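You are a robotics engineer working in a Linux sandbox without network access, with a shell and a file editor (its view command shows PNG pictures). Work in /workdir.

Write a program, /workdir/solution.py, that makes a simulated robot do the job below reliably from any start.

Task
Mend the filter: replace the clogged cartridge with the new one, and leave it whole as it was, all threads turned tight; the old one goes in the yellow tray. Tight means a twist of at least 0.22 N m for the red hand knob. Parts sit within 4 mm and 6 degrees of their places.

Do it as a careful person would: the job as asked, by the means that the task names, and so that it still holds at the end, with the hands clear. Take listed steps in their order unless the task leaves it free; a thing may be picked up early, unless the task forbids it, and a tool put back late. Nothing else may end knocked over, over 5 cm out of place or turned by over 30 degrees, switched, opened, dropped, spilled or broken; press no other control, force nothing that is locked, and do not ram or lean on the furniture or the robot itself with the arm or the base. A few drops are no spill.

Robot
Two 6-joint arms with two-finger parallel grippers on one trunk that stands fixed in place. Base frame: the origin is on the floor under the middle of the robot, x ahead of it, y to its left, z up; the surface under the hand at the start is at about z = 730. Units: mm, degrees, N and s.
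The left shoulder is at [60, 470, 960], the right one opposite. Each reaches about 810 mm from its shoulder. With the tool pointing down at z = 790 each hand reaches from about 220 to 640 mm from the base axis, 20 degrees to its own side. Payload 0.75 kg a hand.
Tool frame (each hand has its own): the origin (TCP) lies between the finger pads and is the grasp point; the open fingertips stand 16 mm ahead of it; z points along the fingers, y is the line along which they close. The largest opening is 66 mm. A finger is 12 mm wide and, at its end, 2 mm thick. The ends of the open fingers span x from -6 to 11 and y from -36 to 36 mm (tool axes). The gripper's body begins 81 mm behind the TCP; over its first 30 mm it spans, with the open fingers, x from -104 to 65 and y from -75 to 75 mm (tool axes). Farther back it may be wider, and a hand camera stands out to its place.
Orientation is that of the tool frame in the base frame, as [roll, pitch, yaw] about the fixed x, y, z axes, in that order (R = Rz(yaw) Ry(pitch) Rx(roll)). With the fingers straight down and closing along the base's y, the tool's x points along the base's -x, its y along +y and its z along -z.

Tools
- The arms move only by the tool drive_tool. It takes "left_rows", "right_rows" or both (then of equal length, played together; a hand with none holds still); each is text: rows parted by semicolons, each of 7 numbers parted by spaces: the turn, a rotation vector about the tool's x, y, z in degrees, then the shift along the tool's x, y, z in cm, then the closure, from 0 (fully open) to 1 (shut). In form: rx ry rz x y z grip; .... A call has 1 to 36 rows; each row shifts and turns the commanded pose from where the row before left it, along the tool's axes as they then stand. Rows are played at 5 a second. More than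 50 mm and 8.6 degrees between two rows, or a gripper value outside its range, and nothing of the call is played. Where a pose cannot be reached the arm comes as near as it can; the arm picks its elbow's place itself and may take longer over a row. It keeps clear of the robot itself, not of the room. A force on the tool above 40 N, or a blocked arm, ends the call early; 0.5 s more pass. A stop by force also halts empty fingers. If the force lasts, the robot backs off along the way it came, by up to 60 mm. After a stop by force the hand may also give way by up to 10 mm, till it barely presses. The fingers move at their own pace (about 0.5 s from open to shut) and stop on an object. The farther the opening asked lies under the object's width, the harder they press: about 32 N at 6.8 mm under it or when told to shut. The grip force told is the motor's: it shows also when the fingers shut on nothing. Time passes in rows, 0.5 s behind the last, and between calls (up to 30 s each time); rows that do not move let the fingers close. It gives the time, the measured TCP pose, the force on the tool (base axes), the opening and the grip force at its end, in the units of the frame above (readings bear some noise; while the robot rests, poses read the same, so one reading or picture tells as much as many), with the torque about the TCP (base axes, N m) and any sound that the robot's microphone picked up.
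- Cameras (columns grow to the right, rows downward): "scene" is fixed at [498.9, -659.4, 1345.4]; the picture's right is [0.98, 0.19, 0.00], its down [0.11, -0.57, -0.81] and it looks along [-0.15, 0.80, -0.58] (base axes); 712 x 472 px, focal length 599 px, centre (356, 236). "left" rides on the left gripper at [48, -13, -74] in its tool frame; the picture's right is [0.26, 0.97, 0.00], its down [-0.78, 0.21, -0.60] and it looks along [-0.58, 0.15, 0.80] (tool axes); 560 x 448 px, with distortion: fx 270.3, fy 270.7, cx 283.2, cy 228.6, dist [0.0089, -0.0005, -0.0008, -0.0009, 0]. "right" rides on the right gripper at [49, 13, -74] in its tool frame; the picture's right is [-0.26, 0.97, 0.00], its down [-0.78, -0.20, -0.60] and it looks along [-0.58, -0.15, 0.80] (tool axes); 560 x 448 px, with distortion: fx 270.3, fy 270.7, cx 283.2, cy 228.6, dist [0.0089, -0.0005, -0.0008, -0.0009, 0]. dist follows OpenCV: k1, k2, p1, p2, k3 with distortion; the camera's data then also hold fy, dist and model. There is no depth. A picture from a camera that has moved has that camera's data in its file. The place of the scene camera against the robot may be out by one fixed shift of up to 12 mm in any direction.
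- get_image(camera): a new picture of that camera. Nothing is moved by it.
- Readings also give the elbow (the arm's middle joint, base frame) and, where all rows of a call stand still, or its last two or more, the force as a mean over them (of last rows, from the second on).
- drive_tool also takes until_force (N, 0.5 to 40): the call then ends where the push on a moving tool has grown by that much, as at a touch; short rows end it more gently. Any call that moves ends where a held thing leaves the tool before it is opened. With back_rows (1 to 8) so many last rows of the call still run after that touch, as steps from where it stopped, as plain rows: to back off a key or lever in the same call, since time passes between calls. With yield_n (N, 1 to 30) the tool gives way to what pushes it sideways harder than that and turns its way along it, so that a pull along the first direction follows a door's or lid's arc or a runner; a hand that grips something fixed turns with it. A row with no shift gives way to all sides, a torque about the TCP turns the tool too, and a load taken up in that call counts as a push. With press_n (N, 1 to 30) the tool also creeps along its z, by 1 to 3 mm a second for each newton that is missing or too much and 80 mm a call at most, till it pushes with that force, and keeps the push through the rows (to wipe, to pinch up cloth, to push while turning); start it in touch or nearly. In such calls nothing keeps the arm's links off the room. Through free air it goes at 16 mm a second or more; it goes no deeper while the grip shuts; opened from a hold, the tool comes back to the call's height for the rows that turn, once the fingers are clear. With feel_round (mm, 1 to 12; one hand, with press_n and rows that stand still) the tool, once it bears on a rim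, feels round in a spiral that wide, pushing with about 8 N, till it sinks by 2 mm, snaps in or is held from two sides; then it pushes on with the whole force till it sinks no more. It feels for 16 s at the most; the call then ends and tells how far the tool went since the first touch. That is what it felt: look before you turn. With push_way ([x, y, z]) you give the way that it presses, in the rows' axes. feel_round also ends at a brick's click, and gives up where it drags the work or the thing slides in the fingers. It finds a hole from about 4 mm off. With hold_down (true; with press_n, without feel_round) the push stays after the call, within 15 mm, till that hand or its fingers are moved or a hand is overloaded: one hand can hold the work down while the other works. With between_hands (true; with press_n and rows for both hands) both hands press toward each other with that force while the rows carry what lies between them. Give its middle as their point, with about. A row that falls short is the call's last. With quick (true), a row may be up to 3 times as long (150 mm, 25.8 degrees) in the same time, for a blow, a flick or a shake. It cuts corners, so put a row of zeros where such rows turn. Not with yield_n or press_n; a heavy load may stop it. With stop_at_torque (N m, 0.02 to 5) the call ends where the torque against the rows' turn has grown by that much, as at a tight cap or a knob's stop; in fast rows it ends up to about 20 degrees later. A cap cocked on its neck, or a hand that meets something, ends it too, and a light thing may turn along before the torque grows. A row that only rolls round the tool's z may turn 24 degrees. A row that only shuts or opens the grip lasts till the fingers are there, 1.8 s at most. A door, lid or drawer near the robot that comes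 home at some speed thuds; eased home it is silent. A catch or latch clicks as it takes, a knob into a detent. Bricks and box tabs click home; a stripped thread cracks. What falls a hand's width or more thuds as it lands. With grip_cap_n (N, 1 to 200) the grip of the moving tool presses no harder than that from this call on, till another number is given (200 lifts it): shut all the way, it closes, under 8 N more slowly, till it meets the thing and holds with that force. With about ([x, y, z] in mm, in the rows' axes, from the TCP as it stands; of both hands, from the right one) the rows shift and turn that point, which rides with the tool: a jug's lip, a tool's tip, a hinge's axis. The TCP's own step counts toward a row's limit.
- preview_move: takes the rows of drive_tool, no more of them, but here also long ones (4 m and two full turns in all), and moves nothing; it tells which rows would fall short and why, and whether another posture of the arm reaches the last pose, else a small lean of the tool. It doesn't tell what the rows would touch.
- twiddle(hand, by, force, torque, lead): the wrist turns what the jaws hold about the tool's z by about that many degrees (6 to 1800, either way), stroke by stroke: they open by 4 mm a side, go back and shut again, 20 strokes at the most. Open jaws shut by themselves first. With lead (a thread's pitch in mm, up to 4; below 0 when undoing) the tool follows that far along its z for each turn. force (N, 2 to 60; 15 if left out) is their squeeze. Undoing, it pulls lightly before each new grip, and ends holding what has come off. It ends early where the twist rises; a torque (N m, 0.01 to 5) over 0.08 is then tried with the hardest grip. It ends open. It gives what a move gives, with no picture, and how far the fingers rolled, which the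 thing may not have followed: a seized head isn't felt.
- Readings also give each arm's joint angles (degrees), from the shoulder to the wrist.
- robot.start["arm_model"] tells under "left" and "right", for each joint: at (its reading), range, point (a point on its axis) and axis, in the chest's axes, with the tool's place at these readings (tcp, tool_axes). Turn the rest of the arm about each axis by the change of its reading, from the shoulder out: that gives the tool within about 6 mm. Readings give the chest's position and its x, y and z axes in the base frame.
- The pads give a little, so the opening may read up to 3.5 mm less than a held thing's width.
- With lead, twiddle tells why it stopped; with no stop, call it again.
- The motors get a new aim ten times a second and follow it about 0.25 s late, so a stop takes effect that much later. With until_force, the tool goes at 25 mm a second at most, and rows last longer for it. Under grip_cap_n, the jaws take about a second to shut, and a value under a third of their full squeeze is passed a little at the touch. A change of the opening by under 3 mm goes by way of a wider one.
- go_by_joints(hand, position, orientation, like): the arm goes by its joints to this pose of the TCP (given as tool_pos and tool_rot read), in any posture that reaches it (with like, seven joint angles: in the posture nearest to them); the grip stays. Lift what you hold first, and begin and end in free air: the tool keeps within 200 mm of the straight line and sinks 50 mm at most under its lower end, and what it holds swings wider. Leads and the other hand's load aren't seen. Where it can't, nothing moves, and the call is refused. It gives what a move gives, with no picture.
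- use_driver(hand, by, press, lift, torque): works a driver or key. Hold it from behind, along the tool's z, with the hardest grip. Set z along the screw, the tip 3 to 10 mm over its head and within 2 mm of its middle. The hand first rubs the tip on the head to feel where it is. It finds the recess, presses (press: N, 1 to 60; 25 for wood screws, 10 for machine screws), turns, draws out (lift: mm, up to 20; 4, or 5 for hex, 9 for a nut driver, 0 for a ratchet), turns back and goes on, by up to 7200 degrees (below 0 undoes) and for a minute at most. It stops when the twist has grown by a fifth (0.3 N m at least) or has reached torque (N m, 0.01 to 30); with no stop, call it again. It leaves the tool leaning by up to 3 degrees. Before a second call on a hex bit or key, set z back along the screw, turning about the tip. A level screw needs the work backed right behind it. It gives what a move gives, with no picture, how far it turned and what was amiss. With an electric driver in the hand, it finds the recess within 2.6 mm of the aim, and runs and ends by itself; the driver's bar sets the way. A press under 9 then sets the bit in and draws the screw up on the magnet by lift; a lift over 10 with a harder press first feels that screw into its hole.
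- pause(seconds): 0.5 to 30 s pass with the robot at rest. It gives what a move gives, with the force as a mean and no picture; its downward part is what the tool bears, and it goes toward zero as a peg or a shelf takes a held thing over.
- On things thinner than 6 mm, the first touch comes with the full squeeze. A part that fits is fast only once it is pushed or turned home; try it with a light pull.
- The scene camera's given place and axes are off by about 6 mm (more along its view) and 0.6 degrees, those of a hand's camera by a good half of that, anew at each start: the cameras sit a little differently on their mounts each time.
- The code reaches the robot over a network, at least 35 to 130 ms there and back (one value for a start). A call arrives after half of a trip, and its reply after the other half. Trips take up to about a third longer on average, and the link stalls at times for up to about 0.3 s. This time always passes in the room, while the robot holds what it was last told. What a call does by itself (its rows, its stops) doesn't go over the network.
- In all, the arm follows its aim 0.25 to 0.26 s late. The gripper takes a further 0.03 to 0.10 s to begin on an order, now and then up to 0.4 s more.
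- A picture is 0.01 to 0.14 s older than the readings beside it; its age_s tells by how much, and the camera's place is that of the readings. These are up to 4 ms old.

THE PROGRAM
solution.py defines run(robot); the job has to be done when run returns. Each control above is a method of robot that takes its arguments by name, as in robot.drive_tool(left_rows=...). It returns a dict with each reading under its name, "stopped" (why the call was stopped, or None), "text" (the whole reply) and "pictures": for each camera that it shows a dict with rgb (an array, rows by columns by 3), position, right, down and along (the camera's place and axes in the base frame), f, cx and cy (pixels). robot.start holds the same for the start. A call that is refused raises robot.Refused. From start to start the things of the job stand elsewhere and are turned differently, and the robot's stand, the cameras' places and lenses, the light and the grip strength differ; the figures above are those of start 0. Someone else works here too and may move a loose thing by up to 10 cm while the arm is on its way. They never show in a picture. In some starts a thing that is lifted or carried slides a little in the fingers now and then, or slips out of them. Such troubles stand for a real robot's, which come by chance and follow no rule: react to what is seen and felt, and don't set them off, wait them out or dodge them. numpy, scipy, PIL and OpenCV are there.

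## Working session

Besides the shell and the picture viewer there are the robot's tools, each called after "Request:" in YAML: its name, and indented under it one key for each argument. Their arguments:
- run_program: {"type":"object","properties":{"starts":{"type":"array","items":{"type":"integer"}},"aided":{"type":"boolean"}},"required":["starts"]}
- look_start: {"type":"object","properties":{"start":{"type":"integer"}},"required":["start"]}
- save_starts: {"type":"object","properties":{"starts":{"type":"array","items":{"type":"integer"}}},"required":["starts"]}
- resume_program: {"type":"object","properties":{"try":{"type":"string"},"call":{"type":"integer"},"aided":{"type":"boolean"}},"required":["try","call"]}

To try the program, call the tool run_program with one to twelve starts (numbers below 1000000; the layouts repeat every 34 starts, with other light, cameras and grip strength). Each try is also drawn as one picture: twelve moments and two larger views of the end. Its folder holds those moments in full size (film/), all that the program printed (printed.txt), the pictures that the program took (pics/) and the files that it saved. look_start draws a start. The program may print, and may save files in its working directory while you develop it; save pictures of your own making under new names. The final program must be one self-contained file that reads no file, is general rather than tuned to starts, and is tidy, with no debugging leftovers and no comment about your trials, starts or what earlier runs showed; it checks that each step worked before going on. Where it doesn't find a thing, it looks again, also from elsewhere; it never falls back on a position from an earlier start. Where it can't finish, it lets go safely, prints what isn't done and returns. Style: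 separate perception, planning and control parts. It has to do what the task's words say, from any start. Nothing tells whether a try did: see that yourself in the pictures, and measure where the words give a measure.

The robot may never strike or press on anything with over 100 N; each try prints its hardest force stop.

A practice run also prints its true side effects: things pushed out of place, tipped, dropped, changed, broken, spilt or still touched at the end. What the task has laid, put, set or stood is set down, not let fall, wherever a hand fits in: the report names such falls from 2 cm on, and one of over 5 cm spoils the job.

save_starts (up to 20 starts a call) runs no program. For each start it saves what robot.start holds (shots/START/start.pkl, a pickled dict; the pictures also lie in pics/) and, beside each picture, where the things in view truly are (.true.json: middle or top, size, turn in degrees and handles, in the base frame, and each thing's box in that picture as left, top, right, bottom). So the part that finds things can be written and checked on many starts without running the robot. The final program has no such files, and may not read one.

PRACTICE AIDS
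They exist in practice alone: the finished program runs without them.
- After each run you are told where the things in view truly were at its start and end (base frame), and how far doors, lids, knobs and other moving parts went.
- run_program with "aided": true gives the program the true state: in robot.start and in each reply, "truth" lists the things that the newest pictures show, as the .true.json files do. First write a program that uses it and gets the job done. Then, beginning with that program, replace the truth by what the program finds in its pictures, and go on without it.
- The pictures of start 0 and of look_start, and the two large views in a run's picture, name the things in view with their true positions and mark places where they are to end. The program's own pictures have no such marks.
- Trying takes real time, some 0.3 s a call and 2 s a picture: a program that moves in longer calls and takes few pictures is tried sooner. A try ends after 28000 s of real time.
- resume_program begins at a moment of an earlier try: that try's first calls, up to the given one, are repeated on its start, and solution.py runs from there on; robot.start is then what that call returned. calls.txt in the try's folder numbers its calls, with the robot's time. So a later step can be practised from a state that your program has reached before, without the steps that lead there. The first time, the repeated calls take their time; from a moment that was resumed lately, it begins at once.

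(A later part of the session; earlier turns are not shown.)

Request:
run_program:
  starts: [239,242,245,246,248,265,238,240,259,270,247,251]
  aided: false

```text
start 239: the program ran to its end; ended at 453 s after 231 calls; force stops 0; side effects: none; picture: runs/029_start239/film.png
truly, at the start (base frame, mm): new cartridge middle [643.0, -184.0, 756.0], turned 89.0 degrees; filter hood middle [470.0, -100.0, 834.0], turned -90.0 degrees; red hand knob middle [470.0, -100.0, 885.0], turned -90.0 degrees; clogged cartridge middle [470.0, -100.0, 804.0], turned -90.0 degrees; yellow tray top [470.0, 145.0, 746.0], turned -90.0 degrees; yellow tray middle [470.0, 145.0, 757.0], turned -90.0 degrees; dust filter pot middle [470.0, -100.0, 813.0], turned -90.0 degrees; filter kit board middle [460.0, -100.0, 736.0], turned -90.0 degrees
truly, at the end (base frame, mm): new cartridge middle [471.0, -99.0, 804.0], turned 165.0 degrees; filter hood middle [471.0, -99.0, 834.0], turned -91.0 degrees; red hand knob middle [470.0, -100.0, 885.0], turned -46.0 degrees; clogged cartridge middle [471.0, 143.0, 788.0], turned -57.0 degrees; yellow tray top [470.0, 145.0, 746.0], turned -90.0 degrees; dust filter pot middle [470.0, -100.0, 813.0], turned -90.0 degrees; gold trimming burr middle [385.0, 640.0, 773.0], turned -90.0 degrees; filter kit board middle [460.0, -100.0, 736.0], turned -90.0 degrees; spindle leaflet middle [574.0, 630.0, 863.0], turned -90.0 degrees; yellow tray middle [470.0, 145.0, 757.0], turned -90.0 degrees
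DONE

start 242: the program ran to its end; ended at 474 s after 236 calls; force stops 0; side effects: none; picture: runs/029_start242/film.png
truly, at the start (base frame, mm): new cartridge middle [601.0, -220.0, 756.0], turned 87.0 degrees; filter hood middle [420.0, -50.0, 834.0], turned -90.0 degrees; red hand knob middle [420.0, -50.0, 885.0], turned -90.0 degrees; clogged cartridge middle [420.0, -50.0, 804.0], turned -90.0 degrees; yellow tray top [420.0, 195.0, 746.0], turned -90.0 degrees; dust filter pot middle [420.0, -50.0, 813.0], turned -90.0 degrees; filter kit board middle [410.0, -50.0, 736.0], turned -90.0 degrees; yellow tray middle [420.0, 195.0, 757.0], turned -90.0 degrees
truly, at the end (base frame, mm): new cartridge middle [421.0, -48.0, 804.0], turned -116.0 degrees; filter hood middle [420.0, -49.0, 834.0], turned -91.0 degrees; red hand knob middle [420.0, -49.0, 885.0], turned -1.0 degrees; clogged cartridge middle [422.0, 192.0, 788.0], turned -110.0 degrees; yellow tray top [420.0, 195.0, 746.0], turned -90.0 degrees; dust filter pot middle [420.0, -49.0, 813.0], turned -90.0 degrees; filter kit board middle [410.0, -50.0, 736.0], turned -90.0 degrees; yellow tray middle [420.0, 195.0, 757.0], turned -90.0 degrees; spindle leaflet middle [524.0, 680.0, 863.0], turned -90.0 degrees
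DONE

start 245: the program ran to its end; ended at 444 s after 218 calls; force stops 0; side effects: none; picture: runs/029_start245/film.png
truly, at the start (base frame, mm): new cartridge middle [598.0, -36.0, 756.0], turned -89.0 degrees; filter hood middle [420.0, 50.0, 834.0], turned -90.0 degrees; red hand knob middle [420.0, 50.0, 885.0], turned -90.0 degrees; clogged cartridge middle [420.0, 50.0, 804.0], turned -90.0 degrees; yellow tray top [420.0, 295.0, 746.0], turned -90.0 degrees; dust filter pot middle [420.0, 50.0, 813.0], turned -90.0 degrees; filter kit board middle [410.0, 50.0, 736.0], turned -90.0 degrees; yellow tray middle [420.0, 295.0, 757.0], turned -90.0 degrees
truly, at the end (base frame, mm): new cartridge middle [420.0, 49.0, 804.0], turned -64.0 degrees; filter hood middle [421.0, 49.0, 834.0], turned -86.0 degrees; red hand knob middle [420.0, 49.0, 885.0], turned 80.0 degrees; clogged cartridge middle [421.0, 295.0, 788.0], turned -69.0 degrees; yellow tray top [420.0, 295.0, 746.0], turned -90.0 degrees; dust filter pot middle [420.0, 49.0, 813.0], turned -90.0 degrees; yellow tray middle [420.0, 295.0, 757.0], turned -90.0 degrees; filter kit board middle [410.0, 50.0, 736.0], turned -90.0 degrees
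truly, parts that move: blue mailer left inner wall turns from 90 (shut) to 0 (open) degrees: 0 at the start, 0 to 0 on the way, 0 at the end
DONE

start 246: the program ran to its end; ended at 490 s after 235 calls; force stops 0; side effects: none; picture: runs/029_start246/film.png
truly, at the start (base frame, mm): new cartridge middle [647.0, -208.0, 756.0], turned 90.0 degrees; filter hood middle [470.0, 50.0, 834.0], turned -90.0 degrees; red hand knob middle [470.0, 50.0, 885.0], turned -90.0 degrees; clogged cartridge middle [470.0, 50.0, 804.0], turned -90.0 degrees; yellow tray top [470.0, 295.0, 746.0], turned -90.0 degrees; dust filter pot middle [470.0, 50.0, 813.0], turned -90.0 degrees; filter kit board middle [460.0, 50.0, 736.0], turned -90.0 degrees; yellow tray middle [470.0, 295.0, 757.0], turned -90.0 degrees
truly, at the end (base frame, mm): new cartridge middle [471.0, 50.0, 804.0], turned 37.0 degrees; filter hood middle [471.0, 50.0, 834.0], turned -78.0 degrees; red hand knob middle [470.0, 50.0, 885.0], turned 119.0 degrees; clogged cartridge middle [473.0, 293.0, 788.0], turned -70.0 degrees; yellow tray top [470.0, 295.0, 746.0], turned -90.0 degrees; dust filter pot middle [470.0, 50.0, 813.0], turned -90.0 degrees; pad carton middle [165.0, -580.0, 738.0], turned -86.0 degrees; yellow tray middle [470.0, 295.0, 757.0], turned -90.0 degrees; filter kit board middle [460.0, 50.0, 736.0], turned -90.0 degrees; blue mailer left inner wall middle [165.0, -686.0, 731.0], turned to 0.0 degrees (shut 90.0, open 0.0); blue mailer left wall top middle [165.0, -720.0, 731.0], turned to 0.0 degrees (shut 90.0, open 0.0)
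truly, parts that move: blue mailer left inner wall turns from 90 (shut) to 0 (open) degrees: 0 at the start, 0 to 0 on the way, 0 at the end; blue mailer left wall top turns from 90 (shut) to 0 (open) degrees: 0 at the start, 0 to 0 on the way, 0 at the end
DONE

start 248: the program ran to its end; ended at 425 s after 222 calls; force stops 0; side effects: none; picture: runs/029_start248/film.png
truly, at the start (base frame, mm): new cartridge middle [602.0, -150.0, 756.0], turned 96.0 degrees; filter hood middle [420.0, 100.0, 834.0], turned -90.0 degrees; red hand knob middle [420.0, 100.0, 885.0], turned -90.0 degrees; clogged cartridge middle [420.0, 100.0, 804.0], turned -90.0 degrees; yellow tray top [420.0, 345.0, 746.0], turned -90.0 degrees; yellow tray middle [420.0, 345.0, 757.0], turned -90.0 degrees; dust filter pot middle [420.0, 100.0, 813.0], turned -90.0 degrees; filter kit board middle [410.0, 100.0, 736.0], turned -90.0 degrees
truly, at the end (base frame, mm): new cartridge middle [420.0, 99.0, 804.0], turned 132.0 degrees; filter hood middle [420.0, 100.0, 834.0], turned -117.0 degrees; red hand knob middle [420.0, 100.0, 885.0], turned 49.0 degrees; clogged cartridge middle [420.0, 343.0, 788.0], turned -59.0 degrees; yellow tray top [420.0, 345.0, 746.0], turned -90.0 degrees; dust filter pot middle [420.0, 100.0, 813.0], turned -90.0 degrees; yellow tray middle [420.0, 345.0, 757.0], turned -90.0 degrees; filter kit board middle [410.0, 100.0, 736.0], turned -90.0 degrees
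truly, parts that move: blue mailer left inner wall turns from 90 (shut) to 0 (open) degrees: 0 at the start, 0 to 0 on the way, 0 at the end; blue mailer left lid wing turns from 90 (shut) to 0 (open) degrees: 0 at the start, 0 to 0 on the way, 0 at the end; blue mailer left back ear turns from 90 (shut) to 0 (open) degrees: 0 at the start, 0 to 0 on the way, 0 at the end
DONE

start 265: the program ran to its end; ended at 389 s after 194 calls; force stops 0; side effects: none; picture: runs/029_start265/film.png
truly, at the start (base frame, mm): new cartridge middle [497.0, -338.0, 756.0], turned -1.0 degrees; filter hood middle [420.0, 50.0, 834.0], turned -90.0 degrees; red hand knob middle [420.0, 50.0, 885.0], turned -90.0 degrees; clogged cartridge middle [420.0, 50.0, 804.0], turned -90.0 degrees; yellow tray top [420.0, 295.0, 746.0], turned -90.0 degrees; dust filter pot middle [420.0, 50.0, 813.0], turned -90.0 degrees; filter kit board middle [410.0, 50.0, 736.0], turned -90.0 degrees; yellow tray middle [420.0, 295.0, 757.0], turned -90.0 degrees
truly, at the end (base frame, mm): new cartridge middle [421.0, 49.0, 804.0], turned -154.0 degrees; filter hood middle [422.0, 50.0, 834.0], turned -88.0 degrees; red hand knob middle [421.0, 50.0, 885.0], turned -26.0 degrees; clogged cartridge middle [420.0, 293.0, 788.0], turned -79.0 degrees; yellow tray top [420.0, 295.0, 746.0], turned -90.0 degrees; dust filter pot middle [421.0, 50.0, 813.0], turned -90.0 degrees; yellow tray middle [420.0, 295.0, 757.0], turned -90.0 degrees; filter kit board middle [410.0, 50.0, 736.0], turned -90.0 degrees
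truly, parts that move: blue mailer left inner wall turns from 90 (shut) to 0 (open) degrees: 0 at the start, 0 to 0 on the way, 0 at the end
DONE

start 238: the program ran to its end; ended at 389 s after 200 calls; force stops 0; side effects: none; picture: runs/029_start238/film.png
truly, at the start (base frame, mm): new cartridge middle [542.0, -230.0, 784.0], turned -178.0 degrees; filter hood middle [470.0, -100.0, 834.0], turned -90.0 degrees; red hand knob middle [470.0, -100.0, 885.0], turned -90.0 degrees; clogged cartridge middle [470.0, -100.0, 804.0], turned -90.0 degrees; yellow tray top [470.0, 145.0, 746.0], turned -90.0 degrees; dust filter pot middle [470.0, -100.0, 813.0], turned -90.0 degrees; filter kit board middle [460.0, -100.0, 736.0], turned -90.0 degrees; yellow tray middle [470.0, 145.0, 757.0], turned -90.0 degrees
truly, at the end (base frame, mm): new cartridge middle [471.0, -99.0, 804.0], turned -168.0 degrees; filter hood middle [471.0, -100.0, 834.0], turned -90.0 degrees; red hand knob middle [470.0, -100.0, 885.0], turned -7.0 degrees; clogged cartridge middle [471.0, 143.0, 788.0], turned -49.0 degrees; yellow tray top [470.0, 145.0, 746.0], turned -90.0 degrees; dust filter pot middle [470.0, -100.0, 813.0], turned -90.0 degrees; filter kit board middle [460.0, -100.0, 736.0], turned -90.0 degrees; spindle leaflet middle [573.0, 630.0, 863.0], turned -90.0 degrees; yellow tray middle [470.0, 145.0, 757.0], turned -90.0 degrees
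DONE

start 240: the program ran to its end; ended at 402 s after 198 calls; force stops 0; side effects: none; picture: runs/029_start240/film.png
truly, at the start (base frame, mm): new cartridge middle [481.0, -245.0, 784.0], turned -144.0 degrees; filter hood middle [420.0, 50.0, 834.0], turned -90.0 degrees; red hand knob middle [420.0, 50.0, 885.0], turned -90.0 degrees; clogged cartridge middle [420.0, 50.0, 804.0], turned -90.0 degrees; yellow tray top [420.0, 295.0, 746.0], turned -90.0 degrees; yellow tray middle [420.0, 295.0, 757.0], turned -90.0 degrees; dust filter pot middle [420.0, 50.0, 813.0], turned -90.0 degrees; filter kit board middle [410.0, 50.0, 736.0], turned -90.0 degrees
truly, at the end (base frame, mm): new cartridge middle [421.0, 49.0, 804.0], turned -34.0 degrees; filter hood middle [421.0, 50.0, 834.0], turned -97.0 degrees; red hand knob middle [420.0, 50.0, 885.0], turned -165.0 degrees; clogged cartridge middle [421.0, 293.0, 788.0], turned -68.0 degrees; dust filter pot middle [420.0, 50.0, 813.0], turned -90.0 degrees; yellow tray middle [420.0, 295.0, 757.0], turned -90.0 degrees; filter kit board middle [410.0, 50.0, 736.0], turned -90.0 degrees
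truly, parts that move: blue mailer left inner wall turns from 90 (shut) to 0 (open) degrees: 0 at the start, 0 to 0 on the way, 0 at the end
DONE

start 259: the program ran to its end; ended at 405 s after 202 calls; force stops 0; side effects: none; picture: runs/029_start259/film.png
truly, at the start (base frame, mm): new cartridge middle [542.0, -99.0, 784.0], turned -37.0 degrees; filter hood middle [470.0, 100.0, 834.0], turned -90.0 degrees; red hand knob middle [470.0, 100.0, 885.0], turned -90.0 degrees; clogged cartridge middle [470.0, 100.0, 804.0], turned -90.0 degrees; yellow tray top [470.0, 345.0, 746.0], turned -90.0 degrees; dust filter pot middle [470.0, 100.0, 813.0], turned -90.0 degrees; filter kit board middle [460.0, 100.0, 736.0], turned -90.0 degrees; yellow tray middle [470.0, 345.0, 757.0], turned -90.0 degrees
truly, at the end (base frame, mm): new cartridge middle [467.0, 96.0, 804.0], turned -3.0 degrees; filter hood middle [467.0, 96.0, 834.0], turned -91.0 degrees; red hand knob middle [467.0, 97.0, 885.0], turned 45.0 degrees; clogged cartridge middle [472.0, 343.0, 788.0], turned -59.0 degrees; yellow tray top [470.0, 345.0, 746.0], turned -90.0 degrees; dust filter pot middle [467.0, 97.0, 813.0], turned -93.0 degrees; pad carton middle [165.0, -530.0, 738.0], turned -86.0 degrees; yellow tray middle [470.0, 345.0, 757.0], turned -90.0 degrees; filter kit board middle [460.0, 100.0, 736.0], turned -90.0 degrees; blue mailer left inner wall middle [165.0, -636.0, 731.0], turned to 0.0 degrees (shut 90.0, open 0.0); blue mailer left wall top middle [165.0, -670.0, 731.0], turned to 0.0 degrees (shut 90.0, open 0.0); blue mailer left back ear middle [252.0, -715.0, 731.0], turned to 0.0 degrees (shut 90.0, open 0.0); blue mailer left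 lid wing middle [340.0, -725.0, 731.0], turned to 0.0 degrees (shut 90.0, open 0.0); blue mailer left outer wall middle [165.0, -705.0, 731.0], turned to -0.0 degrees (shut 90.0, open 0.0)
truly, parts that move: blue mailer left inner wall turns from 90 (shut) to 0 (open) degrees: 0 at the start, 0 to 0 on the way, 0 at the end; blue mailer left wall top turns from 90 (shut) to 0 (open) degrees: 0 at the start, 0 to 0 on the way, 0 at the end; blue mailer left back ear turns from 90 (shut) to 0 (open) degrees: 0 at the start, 0 to 0 on the way, 0 at the end; blue mailer left lid wing turns from 90 (shut) to 0 (open) degrees: 0 at the start, 0 to 0 on the way, 0 at the end; blue mailer left outer wall turns from 90 (shut) to 0 (open) degrees: -0 at the start, -0 to -0 on the way, -0 at the end
DONE

start 270: the program ran to its end; ended at 381 s after 197 calls; force stops 0; side effects: none; picture: runs/029_start270/film.png
truly, at the start (base frame, mm): new cartridge middle [485.0, -122.0, 784.0], turned 149.0 degrees; filter hood middle [420.0, 150.0, 834.0], turned -90.0 degrees; red hand knob middle [420.0, 150.0, 885.0], turned -90.0 degrees; clogged cartridge middle [420.0, 150.0, 804.0], turned -90.0 degrees; yellow tray top [420.0, 395.0, 746.0], turned -90.0 degrees; dust filter pot middle [420.0, 150.0, 813.0], turned -90.0 degrees; filter kit board middle [410.0, 150.0, 736.0], turned -90.0 degrees; yellow tray middle [420.0, 395.0, 757.0], turned -90.0 degrees
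truly, at the end (base frame, mm): new cartridge middle [419.0, 148.0, 804.0], turned -173.0 degrees; filter hood middle [419.0, 148.0, 834.0], turned -119.0 degrees; red hand knob middle [418.0, 149.0, 885.0], turned 54.0 degrees; clogged cartridge middle [419.0, 393.0, 788.0], turned -50.0 degrees; yellow tray top [420.0, 395.0, 746.0], turned -90.0 degrees; dust filter pot middle [418.0, 149.0, 813.0], turned -92.0 degrees; yellow tray middle [420.0, 395.0, 757.0], turned -90.0 degrees; filter kit board middle [410.0, 150.0, 736.0], turned -90.0 degrees; blue mailer left inner wall middle [115.0, -586.0, 731.0], turned to 0.0 degrees (shut 90.0, open 0.0); blue mailer left lid wing middle [290.0, -675.0, 731.0], turned to 0.0 degrees (shut 90.0, open 0.0); blue mailer left back ear middle [202.0, -665.0, 731.0], turned to 0.0 degrees (shut 90.0, open 0.0); blue mailer left outer wall middle [115.0, -655.0, 731.0], turned to -0.0 degrees (shut 90.0, open 0.0)
truly, parts that move: blue mailer left lid wing turns from 90 (shut) to 0 (open) degrees: 0 at the start, 0 to 0 on the way, 0 at the end; blue mailer left inner wall turns from 90 (shut) to 0 (open) degrees: 0 at the start, 0 to 0 on the way, 0 at the end; blue mailer left back ear turns from 90 (shut) to 0 (open) degrees: 0 at the start, 0 to 0 on the way, 0 at the end; blue mailer left outer wall turns from 90 (shut) to 0 (open) degrees: -0 at the start, -0 to -0 on the way, -0 at the end
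DONE

start 247: the program ran to its end; ended at 416 s after 218 calls; force stops 0; side effects: none; picture: runs/029_start247/film.png
truly, at the start (base frame, mm): new cartridge middle [330.0, -152.0, 784.0], turned -132.0 degrees; filter hood middle [420.0, 0.0, 834.0], turned -90.0 degrees; red hand knob middle [420.0, 0.0, 885.0], turned -90.0 degrees; clogged cartridge middle [420.0, 0.0, 804.0], turned -90.0 degrees; yellow tray top [420.0, 245.0, 746.0], turned -90.0 degrees; dust filter pot middle [420.0, 0.0, 813.0], turned -90.0 degrees; yellow tray middle [420.0, 245.0, 757.0], turned -90.0 degrees; filter kit board middle [410.0, 0.0, 736.0], turned -90.0 degrees
truly, at the end (base frame, mm): new cartridge middle [421.0, 2.0, 804.0], turned -105.0 degrees; filter hood middle [420.0, 2.0, 834.0], turned -92.0 degrees; red hand knob middle [420.0, 1.0, 885.0], turned -175.0 degrees; clogged cartridge middle [422.0, 244.0, 788.0], turned -89.0 degrees; yellow tray top [420.0, 245.0, 746.0], turned -90.0 degrees; dust filter pot middle [420.0, 1.0, 813.0], turned -90.0 degrees; filter kit board middle [410.0, 0.0, 736.0], turned -90.0 degrees; yellow tray middle [420.0, 245.0, 757.0], turned -90.0 degrees; spindle leaflet middle [524.0, 730.0, 863.0], turned -90.0 degrees
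DONE

start 251: the program ran to its end; ended at 399 s after 206 calls; force stops 0; side effects: none; picture: runs/029_start251/film.png
truly, at the start (base frame, mm): new cartridge middle [508.0, -60.0, 784.0], turned -156.0 degrees; filter hood middle [420.0, 100.0, 834.0], turned -90.0 degrees; red hand knob middle [420.0, 100.0, 885.0], turned -90.0 degrees; clogged cartridge middle [420.0, 100.0, 804.0], turned -90.0 degrees; yellow tray top [420.0, 345.0, 746.0], turned -90.0 degrees; yellow tray middle [420.0, 345.0, 757.0], turned -90.0 degrees; dust filter pot middle [420.0, 100.0, 813.0], turned -90.0 degrees; filter kit board middle [410.0, 100.0, 736.0], turned -90.0 degrees
truly, at the end (base frame, mm): new cartridge middle [420.0, 99.0, 804.0], turned -108.0 degrees; filter hood middle [421.0, 99.0, 834.0], turned -128.0 degrees; red hand knob middle [420.0, 100.0, 885.0], turned 51.0 degrees; clogged cartridge middle [421.0, 343.0, 788.0], turned -50.0 degrees; yellow tray top [420.0, 345.0, 746.0], turned -90.0 degrees; dust filter pot middle [420.0, 100.0, 813.0], turned -90.0 degrees; yellow tray middle [420.0, 345.0, 757.0], turned -90.0 degrees; filter kit board middle [410.0, 100.0, 736.0], turned -90.0 degrees; blue mailer left inner wall middle [115.0, -636.0, 731.0], turned to 0.0 degrees (shut 90.0, open 0.0); blue mailer left back ear middle [202.0, -715.0, 731.0], turned to 0.0 degrees (shut 90.0, open 0.0); blue mailer left wall top middle [115.0, -670.0, 731.0], turned to 0.0 degrees (shut 90.0, open 0.0)
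truly, parts that move: blue mailer left lid wing turns from 90 (shut) to 0 (open) degrees: 0 at the start, 0 to 0 on the way, 0 at the end; blue mailer left back ear turns from 90 (shut) to 0 (open) degrees: 0 at the start, 0 to 0 on the way, 0 at the end; blue mailer left inner wall turns from 90 (shut) to 0 (open) degrees: 0 at the start, 0 to 0 on the way, 0 at the end; blue mailer left wall top turns from 90 (shut) to 0 (open) degrees: 0 at the start, 0 to 0 on the way, 0 at the end
DONE
```

```bash
cd /workdir && for s in 259 270; do echo "== $s"; grep -E "look|== (take_off|fit|screw|unscrew|start_thread|run_down|tighten|discard)" runs/029_start$s/trace.txt | sed -E 's/ dq\[[^]]*\] err\[[^]]*\]//; s/hold\[.*//' | awk '/==/{print; next} {match($0,/pot\[[^]]*\] y[-0-9.]*/); s=substr($0,RSTART,RLENGTH); printf "%s:%s ", $1, s; if(++k%6==0) printf "\n"}' | sed 's/pot//g; s/  */ /g' | cut -c1-220; done
```

```text
== 259
0:[-0.5 -0.4] y0.1 0:[-0.3 -0.2] y-0.0 3:[-0.3 -0.1] y0.0 3 == take_off knob
6:[-0.3 -0.1] y-0.2 9:[-0.7 0. ] y-0.2 10 == unscrew left
13:[-0. 0.1] y-0.2 
18:[-0. -0.4] y0.0 24:[ 0.1 -0.4] y0.1 29:[ 0. -0.6] y0.1 34:[ 0.1 -0.8] y0.1 41:[ 0.1 -0.4] y0.1 49:[ 0.5 -0.7] y0.1 
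57:[ 0.5 -0.7] y0.1 61:[ 0.5 -0.7] y0.1 61 == take_off hood
63:[ 0.5 -0.7] y0.1 65:[ 0.5 -0.7] y0.1 69:[ 0.5 -0.7] y0.1 73:[ 0.5 -0.7] y0.1 
73 == discard_old
75:[ 0.5 -0.7] y0.1 77:[ 0.5 -0.7] y0.1 81:[ 0.5 -0.7] y0.1 85:[ 0.5 -0.7] y0.1 85 == fit new cartridge
88:[ 0. -0.1] y0.2 90:[ 0. -0.1] y0.2 
96:[ 0.1 -0. ] y0.0 100:[0. 0.1] y-0.1 103:[ 0.3 -0. ] y-0.0 105:[ 0.2 -0. ] y0.0 111:[-0.1 0. ] y-0.3 113:[-0.4 -0.1] y-0.1 
118:[-0.4 -0.1] y-0.1 118 == fit hood
120:[-0.4 -0.1] y-0.1 122:[-0.4 -0.1] y-0.1 127:[-0.4 -0.1] y-0.1 129:[-0.4 -0.1] y-0.1 138:[-0.6 -0.1] y-0.3 
138 == screw_on_knob
140:[-0.6 -0.1] y-0.3 142:[-0.6 -0.1] y-0.3 144 == start_thread left
146:[-0.2 0.1] y0.1 148:[-0.1 0.2] y0.1 153 == run_down left
156:[-0.1 0. ] y0.2 162:[-0.7 -0.6] y-1.0 
168:[-0.7 -0.6] y-1.0 174:[-0.7 -0.6] y-1.0 179:[-0.7 -0.6] y-1.0 186:[-0.7 -0.6] y-1.0 191 == tighten left 0.007914429362216648
200:[-0.9 -1.3] y-0.4 202:[-3.1 -1.9] y-3.2 
== 270
0:[-0.6 -0.1] y-0.2 0:[-0.6 -0. ] y-0.0 3:[ 0.1 -0.2] y-0.1 3 == take_off knob
6:[ 0.1 -0.2] y-0.1 9:[-0.1 -0.1] y-0.2 11 == unscrew left
14:[-0.1 -0.1] y-0.2 
21:[ 0. -0.2] y-0.2 26:[-0.1 -0.2] y-0.1 31:[-0.1 -0.2] y-0.2 37:[ 0.1 -0.3] y-0.1 44:[ 0.1 -0.4] y-0.2 54:[ 0.2 -0.4] y-0.1 
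60:[ 0.2 -0.4] y-0.1 64:[ 0. -0.5] y0.1 64 == take_off hood
66:[ 0. -0.5] y0.1 68:[ 0. -0.5] y0.1 72:[ 0.2 -0.5] y0.0 76:[ 0.2 -0.5] y0.0 
76 == discard_old
78:[ 0.2 -0.5] y0.0 80:[ 0.2 -0.5] y0.0 84:[ 0.2 -0.5] y0.0 88:[ 0.2 -0.5] y0.0 88 == fit new cartridge
91:[ 0.2 -0.5] y0.0 93:[ 0.2 -0.5] y0.0 
99:[ 0.2 -0.5] y0.0 103:[ 0.2 -0.5] y0.0 106:[ 0.2 -0.2] y-0.1 108:[ 0.3 -0.2] y0.1 114:[-0.1 0. ] y0.1 116:[-0. 0.3] y-0.3 
122:[-0. 0.3] y-0.3 122 == fit hood
124:[ 0.2 -0.7] y-0.2 126:[ 0.2 -0.7] y-0.2 130:[ 0.2 -0.7] y-0.2 132:[ 0.2 -0.7] y-0.2 138:[-0.2 -0.2] y0.0 
138 == screw_on_knob
140:[-0.2 -0.2] y0.0 142:[-0.2 -0.2] y0.0 144 == start_thread left
146:[-0.2 -0.2] y0.0 148:[0.1 0.1] y0.3 153 == run_down left
156:[0.1 0.1] y0.3 162:[0.1 0.1] y0.3 
167:[0.1 0.1] y0.3 173:[0.1 0.1] y0.3 178:[0.1 0.1] y0.3 184:[0.1 0.1] y0.3 187 == tighten left 0.0330043071851558
195:[-1.1 -0.3] y-0.6 197:[-2.3 -0.6] y-1.7 
```

```bash
cd /workdir && for d in runs/029_*; do echo -n "$(basename $d): "; awk '/== tighten/{t=1; s=""} t&&/ Tz/{match($0,/Tz[-0-9.]*/); s=s" "substr($0,RSTART+2,RLENGTH-2)} END{print s}' $d/trace.txt | cut -c1-170; done
```

```text
029_start238:  -0.20 -0.23 -0.27 -0.32 -0.37 0.01 -0.01 -0.01
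029_start239:  -0.17 -0.18 -0.22 -0.21 -0.25 -0.33 -0.33 -0.05 -0.01 -0.01
029_start240:  -0.18 -0.25 -0.22 -0.33 -0.32 -0.01 -0.00 -0.01
029_start242:  -0.14 -0.21 -0.21 -0.29 -0.29 -0.31 -0.13 -0.11 -0.17 -0.10 -0.15 -0.23 -0.33 -0.33 0.02 -0.01 -0.03
029_start245:  -0.20 -0.26 -0.28 -0.28 -0.33 -0.39 -0.01 0.00 0.02
029_start246:  -0.19 -0.24 -0.27 -0.29 -0.30 -0.33 0.01 0.00 0.03
029_start247:  -0.17 -0.25 -0.31 -0.32 -0.37 -0.02 0.01 0.02
029_start248:  -0.10 -0.21 -0.25 -0.28 -0.36 -0.02 -0.03 0.01
029_start251:  -0.14 -0.22 -0.26 -0.29 -0.36 -0.02 0.02 -0.02
029_start259:  -0.18 -0.18 -0.23 -0.26 -0.31 -0.33 -0.02 -0.02 0.01
029_start265:  -0.13 -0.19 -0.22 -0.26 -0.33 -0.33 -0.02 -0.01 0.03
029_start270:  -0.13 -0.28 -0.23 -0.33 -0.35 -0.04 0.02 0.03
```

```bash
cd /workdir && for s in 259:183 270:181 242:212; do awk -v a=${s#*:} '$1>=a' runs/029_start${s%:*}/trace.txt | sed -E 's/ dq\[[^]]*\] err\[[^]]*\]//; s/  */ /g' | cut -c1-210; echo; done
```

```text
183 l t368.6 r67 p[ -4.2 -0.8 894.4] q[ 43.5 45.2 51.5 -2.2 83.2 -164.4] F[ 2. -1.7 0.1] Tz-0.10 w37.2 held[ -3.3 -1.3 874.4][-0. -0.2] {'grip': 14, 'stop_at_torque': 0.1} 
183 == regrip left 150.0
184 l t369.8 r2 p[ -4.2 -0.9 894.7] q[ 43.5 45.2 51.4 -2.2 83.2 -164.6] F[-2.8 4.4 -1.4] Tz0.05 w52.2 tilt[-0. 0.2] 
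185 l t373.7 r16 p[ -3.7 -2.6 897.6] q[ 43.5 45.2 50.8 -2. 83.5 159.3] F[ 5.5 -5.2 0.8] Tz-0.01 w52.2 tilt[ 0.1 -0.2] 
186 look l 1 b127/141 pl6/14 pot[-0.7 -0.6] y-1.0 
186 follow knob True [ -3.8 -1.4 886. ] tilt0 
187 l t375.5 r4 p[ -4. -2.1 896.9] q[ 43.5 45.2 51. -2. 83.5 159.8] F[ 0.4 -0.6 -0.1] Tz-0.01 w52.2 tilt[ 0. -0.1] 
188 l t376.9 r4 p[ -3.9 -1.6 895.4] q[ 43.5 45.3 51.1 -2. 83.3 159.7] F[-6.6 5.7 -2.7] Tz-0.02 w52.2 tilt[-0. -0.] 
189 l t378.4 r3 p[ -3.4 -1.5 895.9] q[ 43.5 45.2 51.2 -2.1 83.2 159.7] F[ 1.8 -1.4 2.1] Tz-0.04 w37.0 tilt[ 0.1 -0.1] 
191 l t391.5 r66 p[ -3.4 -0.2 895.7] q[ 43.4 45.2 51.2 -2.3 83.4 -62.1] F[-4.2 3.2 -0.4] Tz0.15 w37.2 held[ -3.5 -0.4 873.8][-0. -0.] {'grip': 14, 'stop_at_torque': 0.1} stopped in row 10 (left hand): the torqu
191 == tighten left 0.007914429362216648
192 l t392.5 r2 p[ -3.4 -0.2 895.7] q[ 43.4 45.2 51.2 -2.3 83.4 -62.2] F[-2.3 2. 0.3] Tz-0.18 w37.0 held[ -3.5 -0.4 873.8][-0. -0.] 
193 l t393.6 r2 p[ -3.4 -0.2 895.7] q[ 43.4 45.2 51.2 -2.2 83.4 -64.1] F[-1.1 0.9 -0.2] Tz-0.18 w37.0 held[ -3.5 -0.5 873.8][0. 0.] 
194 l t394.6 r2 p[ -3.3 -0.2 895.7] q[ 43.4 45.3 51.1 -2.3 83.6 -66.3] F[-0.3 0.2 -0.4] Tz-0.23 w37.0 held[ -3.4 -0.4 873.8][ 0. -0.1] 
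195 l t395.7 r2 p[ -3.3 -0.2 895.7] q[ 43.4 45.2 51.2 -2.3 83.4 -68.1] F[-1.6 1.3 -0.1] Tz-0.26 w37.0 held[ -3.4 -0.4 873.8][-0. -0.] 
196 l t396.7 r2 p[ -3.3 -0.2 895.7] q[ 43.4 45.2 51.2 -2.2 83.5 -70. ] F[-0.5 0.5 -0.4] Tz-0.31 w37.0 held[ -3.4 -0.4 873.8][ 0. -0.] 
197 l t397.9 r2 p[ -3.2 -0.2 895.6] q[ 43.4 45.2 51.3 -2.2 83.3 -71.7] F[-1.3 -0.2 -0.4] Tz-0.33 w37.0 held[ -3.3 -0.5 873.7][-0. 0.] 
198 l t399.1 r2 p[ -3.2 -0.3 895.7] q[ 43.4 45.3 51.1 -2.3 83.5 -73.1] F[-2.2 1.9 -0.1] Tz-0.02 w65.9 tilt[0.1 0.2] 
199 l t401.2 r7 p[ -2.8 -0.4 938.4] q[ 43.4 43.8 45.6 -2.3 89.6 -72.6] F[ 7. -5.9 2.3] Tz-0.02 w65.9 tilt[ 0.7 -0.4] 
200 look l 1 b182/190 pl16/28 pot[-0.9 -1.3] y-0.4 
200 follow knob True [ -3.6 -1.6 885. ] tilt0 
200 checkpoint screw on the knob
200 == clear_hands
201 l t404.9 r14 p[ -96.3 114.8 1063.9] q[ 36.4 -3.5 95.3 6.1 68.9 -23. ] F[-1.2 1.3 -1.8] Tz0.01 w65.9 tilt[ 10.8 -17.3] 
202 look l 1 b215/234 pl61/66 pot[-3.1 -1.9] y-3.2 
202 checkpoint clear the hands

181 l t350.3 r66 p[ -2.9 0.2 895.6] q[ 42.8 28.7 80.3 -1.3 70.2 -164. ] F[ 3.2 -0.6 -0.9] Tz-0.05 w37.2 held[ -2.3 0.1 873.9][-0.1 -0.2] {'grip': 14, 'stop_at_torque': 0.1} 
181 == regrip left 150.0
182 l t351.5 r2 p[ -3.4 -0.3 895.7] q[ 42.9 28.7 80.3 -1.3 70.2 -164.1] F[ 0.4 -0.7 -1. ] Tz-0.02 w52.3 tilt[-0. 0.2] 
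183 l t355.3 r16 p[ -3.4 -0.2 895.6] q[ 42.9 28.7 80.3 -1.4 70.2 160.9] F[ 2.6 -1.2 0.3] Tz0.03 w52.3 tilt[-0. 0.3] 
184 look l 1 b125/129 pl5/8 pot[0.1 0.1] y0.3 
184 follow knob True [ -2.5 -0.1 886. ] tilt0 
185 l t356.9 r3 p[ -2.6 0.1 896. ] q[ 42.8 28.6 80.4 -1.4 70.1 161.2] F[ 4.3 -3. 1.6] Tz0.02 w36.9 tilt[0.1 0.2] 
187 l t369.9 r67 p[ -2.9 0.5 895. ] q[ 42.8 28.8 80.3 -1.4 70.2 -64. ] F[ 2.5 -2.2 0. ] Tz0.20 w37.2 held[ -2.8 0.9 873.1][ 0.1 -0.4] {'grip': 14, 'stop_at_torque': 0.1} stopped in row 11 (left hand): the torqu
187 == tighten left 0.0330043071851558
188 l t370.9 r2 p[ -2.9 0.4 895. ] q[ 42.8 28.8 80.3 -1.4 70.2 -63.9] F[ 1.7 -0.5 2.2] Tz-0.13 w36.9 held[ -2.8 0.8 873.1][ 0.1 -0.4] 
189 l t371.9 r2 p[ -2.8 0.4 895. ] q[ 42.8 28.8 80.3 -1.4 70.2 -65.8] F[ 2.3 -1.3 4.3] Tz-0.28 w36.8 held[ -2.7 0.8 873. ][ 0.1 -0.5] 
190 l t372.9 r2 p[ -2.9 0.4 895. ] q[ 42.8 28.8 80.3 -1.4 70.1 -67.5] F[-3.8 3. 0. ] Tz-0.23 w36.8 held[ -2.8 0.8 873. ][ 0. -0.4] 
191 l t373.9 r2 p[ -2.7 0.4 894.9] q[ 42.8 28.7 80.4 -1.4 70.1 -69.5] F[ 1.2 -1.6 3.1] Tz-0.33 w36.8 held[ -2.7 0.8 872.9][ 0. -0.4] 
192 l t374.8 r2 p[ -2.8 0.4 894.9] q[ 42.8 28.8 80.3 -1.4 70.2 -71.6] F[-0.4 -1.4 -1.4] Tz-0.35 w36.8 held[ -2.7 0.8 872.9][ 0. -0.4] 
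193 l t376.0 r2 p[ -2.6 0.6 894.6] q[ 42.8 28.8 80.4 -1.4 70.1 -73. ] F[ 2.1 -1.7 1.2] Tz-0.04 w65.8 tilt[-0.1 0.3] 
194 l t378.0 r7 p[ -4.7 2.4 932.9] q[ 42.8 25.9 77.5 -1.4 75.6 -72.9] F[-2.6 2.4 -2. ] Tz0.02 w65.8 tilt[0.1 0.1] 
195 look l 1 b177/179 pl27/37 pot[-1.1 -0.3] y-0.6 
195 follow knob True [ -2.4 0.6 885.3] tilt0 
195 checkpoint screw on the knob
195 == clear_hands
196 l t381.3 r13 p[ -94.5 117.3 1067. ] q[ 32.8 -17.3 109. 8.7 68.7 -34.6] F[ 0.9 -0.9 -0.6] Tz0.03 w65.8 tilt[ 10.7 -17.7] 
197 look l 1 b214/228 pl59/65 pot[-2.3 -0.6] y-1.7 
197 checkpoint clear the hands

212 r t440.8 r16 p[ -1.6 0.9 893.7] q[ 48.8 46.7 48.7 0.4 86.4 158.4] F[-3.7 -3.7 -3.2] Tz-0.00 w52.2 tilt[-0.2 -0.1] 
213 look r 1 b60/60 pl11/11 pot[-0.7 1. ] y-0.1 
213 follow knob True [ -1.2 1.8 885.5] tilt0 
214 r t442.2 r4 p[ -1.5 1.6 893.2] q[ 48.9 46.9 48.5 0.2 86.4 159.5] F[-1.9 -2.7 -0.8] Tz0.00 w52.2 tilt[-0. -0.1] 
215 r t443.6 r3 p[ -1.4 1.6 893.3] q[ 49. 46.9 48.4 0.1 86.5 159.5] F[-3.4 -3.3 0.6] Tz0.01 w36.6 tilt[ 0. -0.2] 
217 r t454.4 r66 p[ -1.8 1.2 892.8] q[ 48.9 46.8 48.7 0.5 86.3 -60.9] F[-3.2 -4.2 0. ] Tz0.15 w37.0 held[ -2.1 1.3 872.9][ 0.3 -0. ] {'grip': 14, 'stop_at_torque': 0.1} stopped in row 10 (right hand): the torqu
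217 == tighten right 0.00456612241332249
218 r t455.3 r2 p[ -1.8 1.2 892.8] q[ 48.9 46.9 48.6 0.5 86.5 -61.6] F[-6.4 -8.6 -0.6] Tz-0.14 w36.6 held[ -2.1 1.3 872.9][0.3 0.1] 
219 r t456.3 r2 p[ -1.8 1.2 892.8] q[ 48.9 46.8 48.7 0.4 86.4 -63.3] F[-1.4 -1.3 0.6] Tz-0.21 w36.6 held[ -2.1 1.3 872.9][0.2 0.1] 
220 r t457.2 r2 p[ -1.8 1.2 892.8] q[ 48.9 46.9 48.5 0.5 86.5 -65.5] F[-3.1 -3.4 0.5] Tz-0.21 w36.6 held[ -2.1 1.3 872.9][0.3 0.1] 
221 r t458.1 r2 p[ -1.8 1.2 892.8] q[ 48.8 46.9 48.6 0.5 86.5 -67. ] F[-3.6 -3.8 0.2] Tz-0.29 w36.6 held[ -2.1 1.3 872.9][0.3 0. ] 
222 r t459.1 r2 p[ -1.9 1.2 892.9] q[ 48.9 46.9 48.5 0.5 86.6 -69.3] F[-6.8 -7.5 -1. ] Tz-0.29 w36.6 held[ -2.2 1.3 873. ][0.3 0.1] 
223 r t460.0 r2 p[ -1.5 1.1 892.7] q[ 48.9 46.9 48.7 0.3 86.4 -71.3] F[5.1 5.5 4.3] Tz-0.31 w36.6 held[ -1.7 1.2 872.8][0.1 0.2] 
224 r t461.0 r2 p[ -1.7 1.2 892.8] q[ 48.9 46.8 48.7 0.3 86.3 -73.8] F[-3. -3.7 0.2] Tz-0.13 w36.3 held[ -1.9 1.3 872.9][0.1 0.1] 
225 r t461.9 r2 p[ -2.1 1.6 892.8] q[ 48.9 47. 48.5 0.5 86.6 -75.6] F[-3. -3.9 -0.3] Tz-0.11 w36.3 held[ -2.4 1.7 872.9][0.3 0.1] 
226 r t462.9 r2 p[ -2.2 1.6 892.9] q[ 48.9 46.9 48.6 0.4 86.5 -77.3] F[-2.2 -3.1 0.7] Tz-0.17 w35.9 held[ -2.5 1.7 873. ][0.2 0.1] 
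227 r t463.8 r2 p[ -2.6 2. 892.9] q[ 48.9 46.9 48.5 0.6 86.5 -79.8] F[1.3 2.7 0.9] Tz-0.10 w35.5 held[ -2.9 2.2 873. ][ 0.4 -0. ] 
228 r t464.8 r2 p[ -2.1 1.7 892.9] q[ 48.9 46.9 48.6 0.5 86.4 -81.5] F[5.1 5.7 4.7] Tz-0.15 w35.5 held[ -2.4 1.9 873. ][0.2 0. ] 
229 r t465.7 r2 p[ -1.8 1.5 892.8] q[ 48.9 47. 48.4 0.4 86.6 -83.1] F[-2.6 -3.6 0. ] Tz-0.23 w35.1 held[ -2.1 1.6 872.9][0.2 0.1] 
230 r t466.6 r2 p[ -1.9 1.5 892.8] q[ 48.9 46.9 48.5 0.5 86.5 -84.8] F[-3.5 -2.8 0.8] Tz-0.33 w35.1 held[ -2.2 1.6 872.9][0.3 0.1] 
231 r t467.6 r2 p[ -1.9 1.5 892.9] q[ 48.9 46.9 48.5 0.4 86.5 -87. ] F[-3.7 -3.8 -0.5] Tz-0.33 w35.1 held[ -2.2 1.7 873. ][0.2 0.1] 
232 r t468.7 r2 p[ -1.9 1.4 893. ] q[ 48.9 46.9 48.6 0.5 86.5 -88.3] F[-3.2 -3.4 -0.4] Tz0.02 w65.9 tilt[-0.2 -0.1] 
233 r t470.7 r7 p[ -2.2 1.2 935.8] q[ 48.9 45.6 42.7 0.3 92.9 -88.4] F[-0.8 -2.1 -0.8] Tz-0.01 w65.9 tilt[0.3 0.3] 
234 look r 1 b164/166 pl12/13 pot[-0.6 0.6] y-0.3 
234 follow knob True [ -1.5 0.7 884.3] tilt0 
234 checkpoint screw on the knob
234 == clear_hands
235 r t474.4 r15 p[-141.1 -55.1 1065.3] q[ 63.4 1.6 89.5 -11.4 73. -35.9] F[ 1.2 0.6 -1.5] Tz-0.03 w65.9 tilt[17.5 10.7] 
236 look r 1 b195/218 pl61/67 pot[-0.3 0.6] y-0.3 
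236 checkpoint clear the hands
```

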